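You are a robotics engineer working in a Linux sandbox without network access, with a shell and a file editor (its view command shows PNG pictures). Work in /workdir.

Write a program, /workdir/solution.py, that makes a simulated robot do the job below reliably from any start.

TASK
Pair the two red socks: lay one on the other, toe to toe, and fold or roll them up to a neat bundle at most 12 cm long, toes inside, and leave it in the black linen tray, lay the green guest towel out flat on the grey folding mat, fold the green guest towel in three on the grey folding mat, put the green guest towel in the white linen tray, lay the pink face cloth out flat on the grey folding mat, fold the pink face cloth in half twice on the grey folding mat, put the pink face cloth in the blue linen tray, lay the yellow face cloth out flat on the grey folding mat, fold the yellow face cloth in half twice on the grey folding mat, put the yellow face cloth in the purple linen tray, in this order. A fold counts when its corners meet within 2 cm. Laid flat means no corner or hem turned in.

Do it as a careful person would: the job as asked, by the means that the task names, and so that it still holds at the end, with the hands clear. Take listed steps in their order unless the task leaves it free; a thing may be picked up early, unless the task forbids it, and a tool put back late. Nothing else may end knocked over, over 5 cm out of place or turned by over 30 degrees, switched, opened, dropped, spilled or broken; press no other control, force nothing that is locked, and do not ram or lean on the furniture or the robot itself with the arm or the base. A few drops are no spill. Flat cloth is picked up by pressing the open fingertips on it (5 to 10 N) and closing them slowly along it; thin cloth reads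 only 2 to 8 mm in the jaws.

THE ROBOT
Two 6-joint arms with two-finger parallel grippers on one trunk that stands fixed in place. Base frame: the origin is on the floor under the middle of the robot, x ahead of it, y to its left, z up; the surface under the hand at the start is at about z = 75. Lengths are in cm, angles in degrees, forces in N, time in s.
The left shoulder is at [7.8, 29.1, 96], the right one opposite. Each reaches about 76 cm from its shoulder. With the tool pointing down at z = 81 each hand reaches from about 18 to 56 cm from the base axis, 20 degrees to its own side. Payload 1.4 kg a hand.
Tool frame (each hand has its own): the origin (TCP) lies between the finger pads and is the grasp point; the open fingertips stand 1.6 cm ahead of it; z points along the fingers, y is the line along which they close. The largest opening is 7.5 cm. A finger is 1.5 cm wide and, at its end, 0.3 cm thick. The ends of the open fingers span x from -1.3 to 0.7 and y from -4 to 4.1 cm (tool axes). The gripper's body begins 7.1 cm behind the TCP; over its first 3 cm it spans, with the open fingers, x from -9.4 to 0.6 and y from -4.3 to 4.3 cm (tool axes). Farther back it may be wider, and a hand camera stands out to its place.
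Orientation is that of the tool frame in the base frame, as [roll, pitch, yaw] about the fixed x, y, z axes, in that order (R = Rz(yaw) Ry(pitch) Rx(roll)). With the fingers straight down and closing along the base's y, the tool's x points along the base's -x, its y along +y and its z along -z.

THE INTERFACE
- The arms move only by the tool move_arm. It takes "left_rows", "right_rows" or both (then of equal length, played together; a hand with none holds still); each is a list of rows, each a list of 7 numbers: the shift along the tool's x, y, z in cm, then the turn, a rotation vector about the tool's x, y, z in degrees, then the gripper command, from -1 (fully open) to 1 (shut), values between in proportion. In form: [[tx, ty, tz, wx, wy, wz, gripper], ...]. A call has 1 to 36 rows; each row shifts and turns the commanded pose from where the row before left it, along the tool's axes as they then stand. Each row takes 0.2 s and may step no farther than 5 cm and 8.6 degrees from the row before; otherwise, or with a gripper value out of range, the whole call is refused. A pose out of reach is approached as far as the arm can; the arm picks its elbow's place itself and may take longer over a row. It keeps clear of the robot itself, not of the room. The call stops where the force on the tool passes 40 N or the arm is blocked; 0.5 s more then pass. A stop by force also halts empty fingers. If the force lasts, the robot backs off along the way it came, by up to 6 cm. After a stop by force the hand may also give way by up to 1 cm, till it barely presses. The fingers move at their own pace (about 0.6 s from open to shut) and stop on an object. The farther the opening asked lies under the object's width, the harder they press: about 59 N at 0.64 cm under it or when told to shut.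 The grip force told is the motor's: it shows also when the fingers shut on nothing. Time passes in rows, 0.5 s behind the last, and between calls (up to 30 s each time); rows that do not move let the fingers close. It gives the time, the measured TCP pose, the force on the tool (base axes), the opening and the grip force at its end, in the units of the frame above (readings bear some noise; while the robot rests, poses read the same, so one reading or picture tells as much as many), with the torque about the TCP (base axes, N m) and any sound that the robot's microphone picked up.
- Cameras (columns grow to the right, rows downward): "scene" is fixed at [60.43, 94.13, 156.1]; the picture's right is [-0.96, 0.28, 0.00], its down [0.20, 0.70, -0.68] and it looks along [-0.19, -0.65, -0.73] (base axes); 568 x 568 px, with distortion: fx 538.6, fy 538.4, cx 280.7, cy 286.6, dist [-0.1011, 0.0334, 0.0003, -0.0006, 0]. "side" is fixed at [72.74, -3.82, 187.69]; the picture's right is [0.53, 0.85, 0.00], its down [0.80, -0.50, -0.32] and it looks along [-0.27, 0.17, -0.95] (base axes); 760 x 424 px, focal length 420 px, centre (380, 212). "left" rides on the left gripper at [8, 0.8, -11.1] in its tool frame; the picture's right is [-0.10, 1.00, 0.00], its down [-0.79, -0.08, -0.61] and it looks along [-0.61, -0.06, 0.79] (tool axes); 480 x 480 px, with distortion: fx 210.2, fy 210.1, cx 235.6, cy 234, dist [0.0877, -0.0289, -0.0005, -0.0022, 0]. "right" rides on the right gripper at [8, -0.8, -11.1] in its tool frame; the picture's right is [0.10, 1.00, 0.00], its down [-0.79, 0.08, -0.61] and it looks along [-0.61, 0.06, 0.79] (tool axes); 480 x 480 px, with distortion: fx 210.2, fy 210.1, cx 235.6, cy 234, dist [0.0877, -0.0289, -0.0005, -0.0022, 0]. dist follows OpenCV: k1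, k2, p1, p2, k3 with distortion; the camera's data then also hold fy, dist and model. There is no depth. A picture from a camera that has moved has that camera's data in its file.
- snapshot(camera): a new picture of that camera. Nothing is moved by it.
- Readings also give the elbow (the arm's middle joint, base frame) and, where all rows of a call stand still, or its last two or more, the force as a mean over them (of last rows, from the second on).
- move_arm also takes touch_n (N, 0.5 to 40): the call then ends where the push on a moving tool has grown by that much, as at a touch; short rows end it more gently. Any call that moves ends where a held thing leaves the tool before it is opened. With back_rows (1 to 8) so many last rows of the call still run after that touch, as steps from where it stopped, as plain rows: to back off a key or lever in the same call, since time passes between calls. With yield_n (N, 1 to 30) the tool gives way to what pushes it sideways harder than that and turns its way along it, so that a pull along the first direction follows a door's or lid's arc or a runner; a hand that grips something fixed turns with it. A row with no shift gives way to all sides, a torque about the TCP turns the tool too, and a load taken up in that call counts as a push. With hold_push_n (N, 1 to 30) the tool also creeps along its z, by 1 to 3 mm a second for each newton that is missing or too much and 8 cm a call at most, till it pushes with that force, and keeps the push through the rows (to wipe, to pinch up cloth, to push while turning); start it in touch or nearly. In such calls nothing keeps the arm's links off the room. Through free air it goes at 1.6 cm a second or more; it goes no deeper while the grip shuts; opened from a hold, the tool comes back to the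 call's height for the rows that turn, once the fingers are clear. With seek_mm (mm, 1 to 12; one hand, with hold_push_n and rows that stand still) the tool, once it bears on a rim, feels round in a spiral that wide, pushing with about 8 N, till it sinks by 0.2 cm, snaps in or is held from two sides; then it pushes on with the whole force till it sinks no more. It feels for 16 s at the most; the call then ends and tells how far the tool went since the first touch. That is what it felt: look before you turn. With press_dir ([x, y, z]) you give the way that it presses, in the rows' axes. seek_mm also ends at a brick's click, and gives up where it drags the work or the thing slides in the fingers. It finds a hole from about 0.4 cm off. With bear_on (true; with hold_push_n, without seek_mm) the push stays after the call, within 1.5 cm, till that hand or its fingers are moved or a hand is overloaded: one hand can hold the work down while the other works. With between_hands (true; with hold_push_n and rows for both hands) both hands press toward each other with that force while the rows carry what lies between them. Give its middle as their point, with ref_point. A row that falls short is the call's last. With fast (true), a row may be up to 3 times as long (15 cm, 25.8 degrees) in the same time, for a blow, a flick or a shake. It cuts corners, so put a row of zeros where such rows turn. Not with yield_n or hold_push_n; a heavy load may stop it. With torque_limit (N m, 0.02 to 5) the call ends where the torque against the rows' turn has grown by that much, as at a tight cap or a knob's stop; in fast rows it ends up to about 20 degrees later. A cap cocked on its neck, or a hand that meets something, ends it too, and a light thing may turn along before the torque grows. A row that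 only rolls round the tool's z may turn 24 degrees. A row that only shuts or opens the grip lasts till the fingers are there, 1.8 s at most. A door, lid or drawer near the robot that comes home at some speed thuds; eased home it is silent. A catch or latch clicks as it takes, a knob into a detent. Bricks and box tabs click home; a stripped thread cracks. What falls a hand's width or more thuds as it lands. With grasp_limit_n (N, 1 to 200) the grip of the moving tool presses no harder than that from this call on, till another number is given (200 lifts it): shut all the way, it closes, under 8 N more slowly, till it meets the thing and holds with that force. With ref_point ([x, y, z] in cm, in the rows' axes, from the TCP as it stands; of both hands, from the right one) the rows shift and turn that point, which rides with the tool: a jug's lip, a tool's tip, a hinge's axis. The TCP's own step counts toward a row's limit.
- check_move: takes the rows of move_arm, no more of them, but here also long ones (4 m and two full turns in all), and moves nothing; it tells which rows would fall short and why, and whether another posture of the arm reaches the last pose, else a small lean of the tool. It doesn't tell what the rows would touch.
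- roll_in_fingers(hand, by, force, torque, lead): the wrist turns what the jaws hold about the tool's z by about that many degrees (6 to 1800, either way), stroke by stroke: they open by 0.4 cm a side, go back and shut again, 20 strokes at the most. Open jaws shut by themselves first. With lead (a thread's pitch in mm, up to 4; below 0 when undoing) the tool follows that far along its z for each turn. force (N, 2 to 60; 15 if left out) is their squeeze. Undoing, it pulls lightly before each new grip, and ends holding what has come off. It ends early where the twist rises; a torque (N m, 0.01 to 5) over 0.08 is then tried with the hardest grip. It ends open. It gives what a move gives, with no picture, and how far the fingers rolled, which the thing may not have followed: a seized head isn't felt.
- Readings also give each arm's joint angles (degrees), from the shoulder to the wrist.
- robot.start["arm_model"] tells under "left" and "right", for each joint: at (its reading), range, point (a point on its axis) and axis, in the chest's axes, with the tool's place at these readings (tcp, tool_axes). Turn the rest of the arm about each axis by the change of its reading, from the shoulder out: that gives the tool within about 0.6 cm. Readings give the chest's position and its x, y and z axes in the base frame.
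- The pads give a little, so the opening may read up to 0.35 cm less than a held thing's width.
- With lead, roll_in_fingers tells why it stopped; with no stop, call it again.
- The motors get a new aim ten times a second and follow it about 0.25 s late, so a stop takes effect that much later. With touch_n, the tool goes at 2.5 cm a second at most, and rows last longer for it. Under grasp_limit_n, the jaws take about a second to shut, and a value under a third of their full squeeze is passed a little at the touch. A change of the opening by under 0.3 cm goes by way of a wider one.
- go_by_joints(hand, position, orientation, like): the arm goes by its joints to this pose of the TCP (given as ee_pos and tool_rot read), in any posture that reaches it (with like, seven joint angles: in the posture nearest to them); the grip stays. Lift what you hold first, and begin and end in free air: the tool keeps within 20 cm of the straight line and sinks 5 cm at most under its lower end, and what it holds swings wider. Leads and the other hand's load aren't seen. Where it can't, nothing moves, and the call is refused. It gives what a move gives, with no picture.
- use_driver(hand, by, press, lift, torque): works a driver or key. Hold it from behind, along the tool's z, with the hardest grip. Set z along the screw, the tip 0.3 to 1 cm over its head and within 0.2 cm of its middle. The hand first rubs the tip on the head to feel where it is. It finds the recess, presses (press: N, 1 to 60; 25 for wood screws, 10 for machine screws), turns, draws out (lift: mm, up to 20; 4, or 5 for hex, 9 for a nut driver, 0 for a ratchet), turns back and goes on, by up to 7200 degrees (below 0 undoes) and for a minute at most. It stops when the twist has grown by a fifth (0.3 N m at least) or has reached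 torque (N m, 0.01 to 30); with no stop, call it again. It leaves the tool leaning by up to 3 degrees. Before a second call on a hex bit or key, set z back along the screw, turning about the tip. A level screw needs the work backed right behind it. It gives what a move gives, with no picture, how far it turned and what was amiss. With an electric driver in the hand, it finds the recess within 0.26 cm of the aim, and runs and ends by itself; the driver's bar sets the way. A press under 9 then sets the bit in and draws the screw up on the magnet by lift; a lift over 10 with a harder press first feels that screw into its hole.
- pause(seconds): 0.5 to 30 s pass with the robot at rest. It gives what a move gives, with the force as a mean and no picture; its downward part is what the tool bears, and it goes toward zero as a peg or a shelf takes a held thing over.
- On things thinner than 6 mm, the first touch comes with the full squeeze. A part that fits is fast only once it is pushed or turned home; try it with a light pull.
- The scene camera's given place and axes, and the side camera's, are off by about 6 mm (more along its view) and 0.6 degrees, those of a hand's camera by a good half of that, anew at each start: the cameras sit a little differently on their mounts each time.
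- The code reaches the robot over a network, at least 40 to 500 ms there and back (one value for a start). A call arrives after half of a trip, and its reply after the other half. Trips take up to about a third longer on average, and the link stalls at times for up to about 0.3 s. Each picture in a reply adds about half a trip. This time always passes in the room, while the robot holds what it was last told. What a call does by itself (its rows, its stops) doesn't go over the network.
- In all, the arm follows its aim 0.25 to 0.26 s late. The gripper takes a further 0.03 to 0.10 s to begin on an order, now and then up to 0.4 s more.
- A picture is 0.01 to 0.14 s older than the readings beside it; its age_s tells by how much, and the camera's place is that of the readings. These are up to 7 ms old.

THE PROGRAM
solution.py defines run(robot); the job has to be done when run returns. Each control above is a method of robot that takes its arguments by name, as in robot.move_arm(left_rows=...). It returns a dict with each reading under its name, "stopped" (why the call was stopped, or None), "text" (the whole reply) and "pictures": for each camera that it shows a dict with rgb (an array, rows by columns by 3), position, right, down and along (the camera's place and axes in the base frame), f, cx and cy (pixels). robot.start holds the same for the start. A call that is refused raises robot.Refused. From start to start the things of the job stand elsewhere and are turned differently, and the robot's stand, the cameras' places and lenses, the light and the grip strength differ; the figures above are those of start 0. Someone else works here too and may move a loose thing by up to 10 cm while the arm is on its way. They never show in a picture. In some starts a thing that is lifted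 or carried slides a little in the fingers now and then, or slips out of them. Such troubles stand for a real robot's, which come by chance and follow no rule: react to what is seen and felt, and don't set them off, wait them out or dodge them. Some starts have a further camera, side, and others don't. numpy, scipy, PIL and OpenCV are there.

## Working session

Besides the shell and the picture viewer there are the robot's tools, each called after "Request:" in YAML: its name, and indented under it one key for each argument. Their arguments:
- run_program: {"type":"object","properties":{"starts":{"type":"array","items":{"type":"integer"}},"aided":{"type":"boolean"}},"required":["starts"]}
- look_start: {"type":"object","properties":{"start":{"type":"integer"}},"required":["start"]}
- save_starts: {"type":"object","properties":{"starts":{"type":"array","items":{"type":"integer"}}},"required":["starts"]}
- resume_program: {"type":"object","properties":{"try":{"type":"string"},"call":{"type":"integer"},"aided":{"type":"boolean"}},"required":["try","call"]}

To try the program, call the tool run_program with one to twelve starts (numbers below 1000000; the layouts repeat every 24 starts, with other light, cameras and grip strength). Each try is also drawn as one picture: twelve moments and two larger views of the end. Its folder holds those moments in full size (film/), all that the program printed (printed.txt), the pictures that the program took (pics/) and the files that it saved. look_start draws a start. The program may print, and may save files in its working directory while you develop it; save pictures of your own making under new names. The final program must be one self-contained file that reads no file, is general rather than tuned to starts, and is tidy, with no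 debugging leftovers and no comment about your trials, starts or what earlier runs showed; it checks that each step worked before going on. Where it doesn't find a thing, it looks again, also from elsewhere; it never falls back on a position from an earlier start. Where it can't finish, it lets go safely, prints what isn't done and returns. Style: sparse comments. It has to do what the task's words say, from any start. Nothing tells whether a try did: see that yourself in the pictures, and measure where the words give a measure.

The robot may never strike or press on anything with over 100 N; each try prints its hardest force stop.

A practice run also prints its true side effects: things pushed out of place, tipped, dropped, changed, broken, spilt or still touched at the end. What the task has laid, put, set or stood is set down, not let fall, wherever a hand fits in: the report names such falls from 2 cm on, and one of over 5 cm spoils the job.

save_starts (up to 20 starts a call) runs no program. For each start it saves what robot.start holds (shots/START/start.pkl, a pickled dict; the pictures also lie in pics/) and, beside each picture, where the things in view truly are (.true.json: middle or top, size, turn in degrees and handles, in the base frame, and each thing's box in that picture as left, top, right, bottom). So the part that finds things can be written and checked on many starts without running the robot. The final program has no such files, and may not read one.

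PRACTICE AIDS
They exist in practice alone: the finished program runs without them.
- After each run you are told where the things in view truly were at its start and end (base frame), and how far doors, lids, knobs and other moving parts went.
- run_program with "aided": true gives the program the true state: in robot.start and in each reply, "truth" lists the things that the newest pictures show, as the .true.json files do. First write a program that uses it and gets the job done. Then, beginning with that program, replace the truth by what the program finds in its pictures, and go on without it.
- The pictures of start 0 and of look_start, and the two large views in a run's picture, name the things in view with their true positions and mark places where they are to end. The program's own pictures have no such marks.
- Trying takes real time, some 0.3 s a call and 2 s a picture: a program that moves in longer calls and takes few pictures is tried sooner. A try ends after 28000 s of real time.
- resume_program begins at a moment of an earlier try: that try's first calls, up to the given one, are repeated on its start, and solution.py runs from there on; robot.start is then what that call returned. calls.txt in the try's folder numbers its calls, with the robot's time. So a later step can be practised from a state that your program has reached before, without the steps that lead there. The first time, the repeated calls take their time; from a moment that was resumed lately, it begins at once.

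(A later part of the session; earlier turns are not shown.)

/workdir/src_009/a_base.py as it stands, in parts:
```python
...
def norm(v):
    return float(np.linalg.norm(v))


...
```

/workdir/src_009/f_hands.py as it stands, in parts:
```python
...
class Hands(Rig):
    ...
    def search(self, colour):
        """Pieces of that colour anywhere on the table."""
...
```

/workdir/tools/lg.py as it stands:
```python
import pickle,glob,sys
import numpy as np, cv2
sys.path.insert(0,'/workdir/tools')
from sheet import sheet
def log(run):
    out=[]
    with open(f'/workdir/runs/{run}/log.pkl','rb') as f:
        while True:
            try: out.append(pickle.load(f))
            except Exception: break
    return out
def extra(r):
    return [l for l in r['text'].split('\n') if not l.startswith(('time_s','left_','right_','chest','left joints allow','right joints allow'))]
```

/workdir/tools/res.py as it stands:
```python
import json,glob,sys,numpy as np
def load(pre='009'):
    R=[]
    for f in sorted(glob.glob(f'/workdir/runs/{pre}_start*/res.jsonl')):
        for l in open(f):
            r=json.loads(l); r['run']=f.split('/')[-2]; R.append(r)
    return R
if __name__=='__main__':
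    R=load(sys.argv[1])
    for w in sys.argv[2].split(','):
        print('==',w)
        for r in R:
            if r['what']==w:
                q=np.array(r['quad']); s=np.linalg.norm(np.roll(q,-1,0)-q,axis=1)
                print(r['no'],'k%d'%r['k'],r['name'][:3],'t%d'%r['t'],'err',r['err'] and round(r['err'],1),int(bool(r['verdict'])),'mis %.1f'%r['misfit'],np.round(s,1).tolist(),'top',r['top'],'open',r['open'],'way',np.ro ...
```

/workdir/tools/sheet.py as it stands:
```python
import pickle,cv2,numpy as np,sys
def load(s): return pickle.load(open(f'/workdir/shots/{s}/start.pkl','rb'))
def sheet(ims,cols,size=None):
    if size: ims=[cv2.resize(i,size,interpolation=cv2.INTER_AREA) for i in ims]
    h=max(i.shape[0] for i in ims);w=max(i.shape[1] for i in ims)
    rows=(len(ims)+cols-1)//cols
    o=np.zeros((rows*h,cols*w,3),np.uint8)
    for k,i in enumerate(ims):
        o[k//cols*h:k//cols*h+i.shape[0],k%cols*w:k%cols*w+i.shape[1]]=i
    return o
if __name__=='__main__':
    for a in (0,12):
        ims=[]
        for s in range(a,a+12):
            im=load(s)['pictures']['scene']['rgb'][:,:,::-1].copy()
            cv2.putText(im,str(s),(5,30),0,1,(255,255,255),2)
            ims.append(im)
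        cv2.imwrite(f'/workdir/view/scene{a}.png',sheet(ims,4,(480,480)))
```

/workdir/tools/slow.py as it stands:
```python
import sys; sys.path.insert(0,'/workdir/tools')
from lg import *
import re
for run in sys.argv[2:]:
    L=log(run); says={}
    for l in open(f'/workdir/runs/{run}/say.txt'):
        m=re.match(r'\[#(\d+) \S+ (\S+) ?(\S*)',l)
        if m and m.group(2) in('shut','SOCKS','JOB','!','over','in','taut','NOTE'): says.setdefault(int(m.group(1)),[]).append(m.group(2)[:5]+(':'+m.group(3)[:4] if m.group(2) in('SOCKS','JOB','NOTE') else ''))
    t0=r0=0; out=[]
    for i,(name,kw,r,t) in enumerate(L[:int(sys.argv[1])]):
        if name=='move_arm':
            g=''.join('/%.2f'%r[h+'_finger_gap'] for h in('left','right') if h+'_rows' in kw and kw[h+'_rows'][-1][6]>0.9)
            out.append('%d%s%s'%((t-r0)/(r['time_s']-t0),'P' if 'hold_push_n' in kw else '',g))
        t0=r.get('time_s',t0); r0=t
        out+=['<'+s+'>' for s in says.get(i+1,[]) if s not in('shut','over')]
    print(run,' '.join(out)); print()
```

Request:
resume_program:
  try: "009_start48"
  call: 16
  aided: true

```text
start 48: the program ran to its end; ended at 42 s after 8 calls; force stops 0; side effects: none; picture: runs/010_start48/film.png
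truly, at the start (base frame, cm): linen sock top [71.2, 40.1, 75.4], turned 102.0 degrees; red sock middle [26.3, 3.8, 75.7], its own corners (two of the hem, then the upper outer ends) [[18.8, -8.7, 75.8], [32.4, 1.3, 75.8], [29.8, 18.6, 75.8], [24.3, 17.4, 76.0]], the middle of its top edge [25.0, 1.2, 75.4], 100% lying open; red sock middle [43.6, 9.7, 75.7], its own corners (two of the hem, then the upper outer ends) [[37.6, -3.5, 75.8], [50.0, 7.9, 75.8], [45.6, 24.8, 75.8], [40.2, 23.1, 76.0]], the middle of its top edge [42.7, 7.0, 75.4], 100% lying open; green guest towel middle [63.0, 19.0, 77.6], its own corners [[64.6, 26.9, 75.3], [71.3, 18.8, 75.7], [54.6, 8.6, 75.4], [66.5, 24.7, 80.6]], 22% lying open; grey folding mat top [34.0, 7.2, 75.3], turned 90.0 degrees; linen towel top [33.0, 38.7, 75.4], turned -90.0 degrees; pink face cloth middle [30.8, -25.2, 77.0], its own corners [[24.7, -19.0, 76.2], [28.1, -26.4, 75.3], [23.2, -33.8, 75.7], [28.0, -17.8, 75.8]], 31% lying open; linen pink top [26.0, 57.1, 75.4], turned -94.0 degrees; yellow face cloth middle [63.2, -6.9, 76.8], its own corners [[72.9, -8.3, 77.5], [67.7, -13.6, 75.3], [55.5, -17.0, 77.1], [69.3, -1.5, 75.3]], 31% lying open; linen yellow top [44.0, 56.4, 75.4], turned -90.0 degrees; white linen tray middle [33.0, 38.7, 76.5], turned -90.0 degrees; blue linen tray middle [26.0, 57.1, 76.5], turned -94.0 degrees; purple linen tray middle [44.0, 56.4, 76.5], turned -90.0 degrees
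truly, at the end (base frame, cm): linen sock top [71.2, 40.1, 75.4], turned 102.0 degrees; red sock middle [27.3, 6.1, 76.1], its own corners (two of the hem, then the upper outer ends) [[26.8, 7.7, 77.0], [31.8, 0.5, 75.8], [29.8, 17.9, 75.8], [24.1, 16.8, 76.0]], the middle of its top edge [24.5, 0.6, 75.4], 79% lying open; red sock middle [27.4, 6.6, 76.3], its own corners (two of the hem, then the upper outer ends) [[28.1, 8.5, 77.5], [30.7, 0.7, 76.6], [29.7, 17.3, 76.7], [24.8, 16.5, 77.3]], the middle of its top edge [24.1, 0.4, 75.8], 63% lying open; green guest towel middle [63.0, 19.0, 77.6], its own corners [[64.6, 26.9, 75.3], [71.3, 18.8, 75.7], [54.6, 8.6, 75.4], [66.5, 24.7, 80.6]], 22% lying open; grey folding mat top [34.0, 7.2, 75.3], turned 90.0 degrees; linen towel top [33.0, 38.7, 75.4], turned -90.0 degrees; pink face cloth middle [30.8, -25.2, 77.0], its own corners [[24.7, -19.0, 76.2], [28.1, -26.4, 75.3], [23.2, -33.8, 75.7], [28.0, -17.8, 75.8]], 31% lying open; linen pink top [26.0, 57.1, 75.4], turned -94.0 degrees; yellow face cloth middle [63.2, -6.9, 76.8], its own corners [[72.9, -8.3, 77.5], [67.7, -13.6, 75.3], [55.5, -17.0, 77.1], [69.3, -1.5, 75.3]], 31% lying open; linen yellow top [44.0, 56.4, 75.4], turned -90.0 degrees; white linen tray middle [33.0, 38.7, 76.5], turned -90.0 degrees
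pinch t34.0 real40 [19.89, -8.18, 77.74] [3.5, -0.7, 7.3] 0.38 12.3  [[19.0, -8.0, 76.0], [19.0, -8.0, 77.0]]
lift t35.5 real23 [22.38, -3.68, 86.97] [1.2, -2.4, 0.1] 0.32 11.5  [[21.0, -3.0, 85.0], [21.0, -4.0, 86.0]]
on t37.2 real31 [27.27, 6.24, 79.63] [0.3, -1.0, -0.8] 0.32 11.8  [[26.0, 7.0, 78.0], [26.0, 7.0, 79.0]]
open t38.8 real15 [27.3, 6.25, 84.52] [0.4, -0.5, -0.7] 2.95 0.2  [[27.0, 8.0, 77.0], [28.0, 8.0, 78.0]]
wait t40.2 real5 [27.31, 6.29, 88.46] [0.2, 0.0, -0.1] 2.95 0.1  [[27.0, 8.0, 77.0], [28.0, 8.0, 78.0]]
wait t41.5 real3 [27.29, 6.36, 92.44] [0.1, 0.4, -1.3] 2.95 0.1  [[27.0, 8.0, 77.0], [28.0, 8.0, 78.0]]
```

Request:
resume_program:
  try: "009_start65"
  call: 20
  aided: true

```text
start 65: the program ran to its end; ended at 42 s after 8 calls; force stops 0; side effects: none; picture: runs/011_start65/film.png
truly, at the start (base frame, cm): linen sock top [67.5, 3.3, 75.4], turned -131.0 degrees; red sock middle [26.9, -27.9, 75.7], its own corners (two of the hem, then the upper outer ends) [[18.6, -39.9, 75.8], [32.8, -30.9, 75.8], [31.5, -13.4, 75.8], [25.9, -14.2, 76.0]], the middle of its top edge [25.5, -30.4, 75.4], 100% lying open; red sock middle [43.8, -26.8, 75.7], its own corners (two of the hem, then the upper outer ends) [[37.1, -39.7, 75.9], [50.0, -28.9, 75.9], [46.2, -11.8, 75.9], [40.8, -13.4, 76.0]], the middle of its top edge [42.7, -29.5, 75.4], 100% lying open; green guest towel middle [61.5, -21.6, 77.9], its own corners [[62.5, -14.4, 75.3], [69.8, -21.3, 75.8], [54.2, -32.8, 75.4], [65.0, -16.0, 80.0]], 21% lying open; grey folding mat top [34.0, -27.8, 75.3], turned 90.0 degrees; linen towel top [33.0, 3.7, 75.4], turned -90.0 degrees; pink face cloth middle [34.3, -59.9, 77.0], its own corners [[27.6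, -53.7, 76.0], [31.1, -61.5, 75.3], [30.6, -71.0, 75.4], [30.6, -52.2, 76.8]], 29% lying open; linen pink top [26.0, 21.4, 75.4], turned -90.0 degrees; yellow face cloth middle [60.6, -47.1, 76.9], its own corners [[70.2, -43.7, 77.5], [67.9, -52.5, 75.3], [54.5, -58.5, 75.3], [64.3, -41.7, 76.0]], 35% lying open; linen yellow top [45.0, 21.8, 75.4], turned -91.0 degrees; address label middle [37.5, 38.0, 82.5], turned -90.0 degrees; label feeder middle [40.1, 38.0, 78.7], turned -90.0 degrees; blue linen tray middle [26.0, 21.4, 76.5], turned -90.0 degrees; purple linen tray middle [45.0, 21.8, 76.5], turned -91.0 degrees; red tape gun middle [35.4, 52.9, 77.9], turned 2.0 degrees; white linen tray middle [33.0, 3.7, 76.5], turned -90.0 degrees
truly, at the end (base frame, cm): linen sock top [67.5, 3.3, 75.4], turned -131.0 degrees; red sock middle [28.1, -25.4, 76.1], its own corners (two of the hem, then the upper outer ends) [[26.5, -23.9, 77.4], [32.6, -31.2, 75.8], [31.5, -13.8, 75.7], [25.8, -14.5, 76.0]], the middle of its top edge [25.3, -30.8, 75.4], 82% lying open; red sock middle [27.9, -25.0, 76.3], its own corners (two of the hem, then the upper outer ends) [[27.6, -22.5, 77.5], [31.0, -31.4, 76.5], [31.1, -15.1, 76.1], [26.5, -15.3, 77.2]], the middle of its top edge [24.5, -31.2, 75.9], 63% lying open; green guest towel middle [61.5, -21.6, 77.9], its own corners [[62.5, -14.4, 75.3], [69.8, -21.3, 75.8], [54.2, -32.8, 75.4], [65.0, -16.0, 80.0]], 21% lying open; grey folding mat top [34.0, -27.8, 75.3], turned 90.0 degrees; linen towel top [33.0, 3.7, 75.4], turned -90.0 degrees; pink face cloth middle [34.3, -59.9, 77.0], its own corners [[27.6, -53.7, 76.0], [31.1, -61.5, 75.3], [30.6, -71.0, 75.4], [30.6, -52.2, 76.8]], 29% lying open; linen pink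 top [26.0, 21.4, 75.4], turned -90.0 degrees; yellow face cloth middle [60.6, -47.1, 76.9], its own corners [[70.2, -43.7, 77.5], [67.9, -52.5, 75.3], [54.5, -58.5, 75.3], [64.3, -41.7, 76.0]], 35% lying open; linen yellow top [45.0, 21.8, 75.4], turned -91.0 degrees; address label middle [37.5, 38.0, 82.5], turned -90.0 degrees; red tape gun middle [35.4, 52.9, 77.9], turned 2.0 degrees; label feeder middle [40.1, 38.0, 78.7], turned -90.0 degrees; brown carton right bottom flap middle [25.8, 69.5, 75.4], turned to -0.0 degrees (shut 90.0, open 0.0); brown carton back bottom flap middle [25.4, 73.0, 76.1], turned to 0.0 degrees (shut 90.0, open 0.0); white linen tray middle [33.0, 3.7, 76.5], turned -90.0 degrees
truly, parts that move: brown carton right bottom flap turns from 90 (shut) to 0 (open) degrees: -0 at the start, -0 to -0 on the way, -0 at the end; brown carton back bottom flap turns from 90 (shut) to 0 (open) degrees: 0 at the start, 0 to 0 on the way, 0 at the end; brown carton right wall turns from 90 (shut) to 0 (open) degrees: 2 at the start, 2 to 2 on the way, 2 at the end
pinch t34.4 real22 [20.3, -39.49, 77.39] [2.6, -0.1, 6.8] 0.37 9.7  [[19.0, -39.0, 76.0], [19.0, -39.0, 77.0]]
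lift t36.0 real7 [22.75, -35.14, 86.94] [0.3, 0.1, -1.1] 0.37 9.0  [[21.0, -35.0, 86.0], [21.0, -34.0, 86.0]]
on t37.7 real10 [27.68, -25.07, 79.59] [-1.3, -1.2, 1.3] 0.37 8.9  [[26.0, -24.0, 78.0], [26.0, -24.0, 79.0]]
open t39.3 real17 [27.74, -25.12, 84.54] [0.2, 0.7, -1.3] 2.94 0.1  [[26.0, -24.0, 77.0], [28.0, -22.0, 78.0]]
wait t40.7 real5 [27.62, -25.12, 88.51] [-0.1, -0.1, 0.2] 2.94 0.0  [[26.0, -24.0, 77.0], [28.0, -22.0, 78.0]]
wait t42.1 real2 [27.66, -25.19, 92.52] [-0.1, -0.1, -0.5] 2.94 0.1  [[26.0, -24.0, 77.0], [28.0, -22.0, 78.0]]
```

```bash
cd /workdir
python3 - <<'E'
import re,glob,numpy as np,collections
D=collections.defaultdict(list)
for f in glob.glob('/workdir/runs/009_*/say.txt'):
    st=None
    for l in open(f):
        m=re.search(r'PLAN (\w+) \S+ \[.*?\] \[(\S+?),(\S+?)\]',l)
        if m: st=m.group(1); u=-np.array([float(m.group(2)),float(m.group(3))])
        if '] over' in l and st:
            v=[np.array(eval(x)) for x in re.findall(r'\[[-\d.,]+\]',l.split('over')[1])]
            for e in v[::2]: D[st].append((e[:2]@u,e[:2]@[-u[1],u[0]],e[2]))
        if 'JOB' in l: st=None
for k,v in D.items(): v=np.array(v); print(k,len(v),np.median(v,0).round(2),(np.percentile(v,84,axis=0)-np.percentile(v,16,axis=0)).round(2)/2)
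E
grep -h "\] in " runs/009_*/say.txt | cut -d' ' -f4-7 | tr '\n' ';' | cut -c1-900
```

```text
part 12 [-0.2  -0.07  0.1 ] [0.16  0.21  0.125]
third 8 [-0.42 -0.27  0.1 ] [0.115 0.445 0.145]
half 54 [-0.4  0.   0. ] [0.175 0.15  0.15 ]
quarter 27 [-0.2  0.   0.2] [0.14  0.195 0.19 ]
[70.7,33.5,77.6] [0.1,0.8,0.4] 1.37;[65.6,9.6,77.3] [3.3,-1.4,-0.7] 1.17;[0.1,-0.2,-0.0] [0.2,0.7,3.1] 0.6;[0.3,-0.3,-0.1] [-1.6,0.2,1.7] 0.84;[-0.0,-0.2,0.1] [-1.0,1.4,3.3] 0.78;[65.1,17.0,77.3] [0.2,-0.1,-0.3] 1.3;[70.0,25.7,77.2] [-2.4,-0.2,1.2] 1.21;[0.1,-0.0,0.1] [0.6,0.0,0.4] 0.23;[0.3,-0.2,0.2] [0.1,1.4,4.5] 0.75;[0.1,-0.2,-0.1] [-1.5,-0.4,0.8] 0.56;[0.2,-0.1,-0.1] [-3.0,-0.4,1.4] 0.38;[66.1,46.8,77.5] [-3.3,-0.7,0.6] 1.3;[-0.4,0.2,0.4] [-3.4,-2.2,5.4] 0.74;[0.0,-0.5,0.1] [-2.3,0.1,5.2] 0.37;[0.1,-0.1,0.5] [-0.4,-4.1,8.2] 0.5;[0.2,0.3,0.3] [0.6,2.0,8.9] 0.6;[-0.4,-0.2,0.4] [-2.5,-1.9,4.7] 0.68;[66.7,22.3,77.3] [0.4,-0.4,0.4] 1.24;[0.1,0.2,0.0] [-1.2,0.5,1.8] 0.39;[-0.3,-0.0,-0.1] [-1.4,-2.2,12.7] 0.26;[-0.0,-0.0,0.0] [-1.2,1.0,0.6] 0.4;[0.2,-0.0,0.1] [0.6,0.5,13.0] 0.64;[69.1,41.2,77.6] [-0.9,-0.1,0.2] 1.39;[0.4,-0.4,0.1] [2.2,-0.6,9.1] 0.47;[67.9,48.4,77.8] [-2.1,-1.4,0.9] 1.27;[
```

```bash
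cd /workdir; python3 - <<'E'
import sys; sys.path.insert(0,'/workdir/tools')
from res import *
import itertools
R=load('009'); u=lambda v:v/np.linalg.norm(v); A=[]
for run,g in itertools.groupby(R,lambda r:r['run']):
    g=[r for r in g if r['what'].startswith('sock') and r['T']]
    T0=np.array(g[0]['T'])[:,:,:2]; T=np.array(g[1]['T']); z=T[:,:,2].mean(1); lo=z.argmin(); T=T[:,:,:2]
    L=T[lo]; cuff=L[2:4].mean(0); bend=(L[1]+L[4])/2; leg=u(cuff-bend); heel=u(L[1]-L[4]); hl=u(heel-leg*(heel@leg)); foot=u(L[0]-bend); hf=u(heel-foot*(heel@foot))
    d=T[1-lo]-L; row=[d[0]@foot,d[0]@hf,d[1]@leg,d[1]@hl,d[4]@leg,d[4]@hl,d[2]@leg,d[2]@hl,d[3]@leg,d[3]@hl]; A.append(row)
    print(run[-2:],np.round(row,1),'low moved',np.abs(T0-L).max((1,2)).min().round(1),'toe-bend %.1f bend-cuff %.1f'%(np.linalg.norm(L[0]-bend),np.linalg.norm(cuff-bend)))
print('toe(out,heelward) heel(legward,heelward) neck cuffA cuffB'); print(np.median(A,0).round(1),np.std(A,0).round(1))
E
export OMP_NUM_THREADS=1 OPENBLAS_NUM_THREADS=1; TOP=18 GAM=1 python3 tools/vs.py 4 330 '009_start5[0239]/v/004_red' '009_start5[0239]/v/007_red' '009_start5[0239]/v/010_red'
```

```text
48 [-1.2  0.2  0.6 -1.2  0.1 -0.3 -0.1  0.1  0.2  0.8] low moved 0.2 toe-bend 14.0 bend-cuff 16.8
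49 [-0.6  0.1  0.6 -1.3  0.2 -0.5 -0.5  0.5  0.2  1.6] low moved 0.4 toe-bend 13.9 bend-cuff 16.9
50 [-0.9  0.5  0.8 -0.9 -0.   0.1 -0.3 -0.3 -0.2  0.7] low moved 0.5 toe-bend 14.0 bend-cuff 16.7
51 [-0.8  0.1 -0.1 -1.  -0.4 -0.5 -1.2  0.7 -0.8  1.2] low moved 0.3 toe-bend 14.1 bend-cuff 16.7
52 [-2.   0.8  0.5 -0.1 -0.4  0.7 -0.7 -0.1 -0.4  1.1] low moved 0.3 toe-bend 14.0 bend-cuff 16.9
53 [-1.   0.8 -0.6  0.3 -1.   0.5 -0.8 -0.3 -1.   0.6] low moved 0.6 toe-bend 13.9 bend-cuff 16.7
57 [-0.7 -0.   0.6 -2.1 -0.1 -1.1 -0.7 -0.6 -0.1  0.5] low moved 0.2 toe-bend 14.0 bend-cuff 16.8
58 [-1.   0.   0.3 -1.2 -0.1 -0.3 -0.3 -0.4 -0.   0.9] low moved 0.4 toe-bend 14.0 bend-cuff 16.8
59 [-0.3  1.   0.2 -1.  -0.4 -0.2 -0.8  0.6 -0.4  1.3] low moved 0.6 toe-bend 14.0 bend-cuff 16.9
60 [-1.4  0.   0.3 -1.6 -0.4 -0.7 -0.5 -0.7 -0.4  0.4] low moved 0.2 toe-bend 14.1 bend-cuff 16.8
65 [-0.8 -0.2  0.5 -1.6 -0.1 -0.7 -1.3 -0.4 -0.4  0.8] low moved 0.2 toe-bend 14.1 bend-cuff 16.7
67 [-1.3  0.7  1.2 -1.   0.3 -0.3  0.2 -0.4  0.4  0.6] low moved 0.3 toe-bend 14.0 bend-cuff 16.9
toe(out,heelward) heel(legward,heelward) neck cuffA cuffB
[-0.9  0.1  0.5 -1.1 -0.1 -0.3 -0.6 -0.3 -0.3  0.8] [0.4 0.4 0.4 0.6 0.3 0.5 0.4 0.5 0.4 0.3]
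12
```

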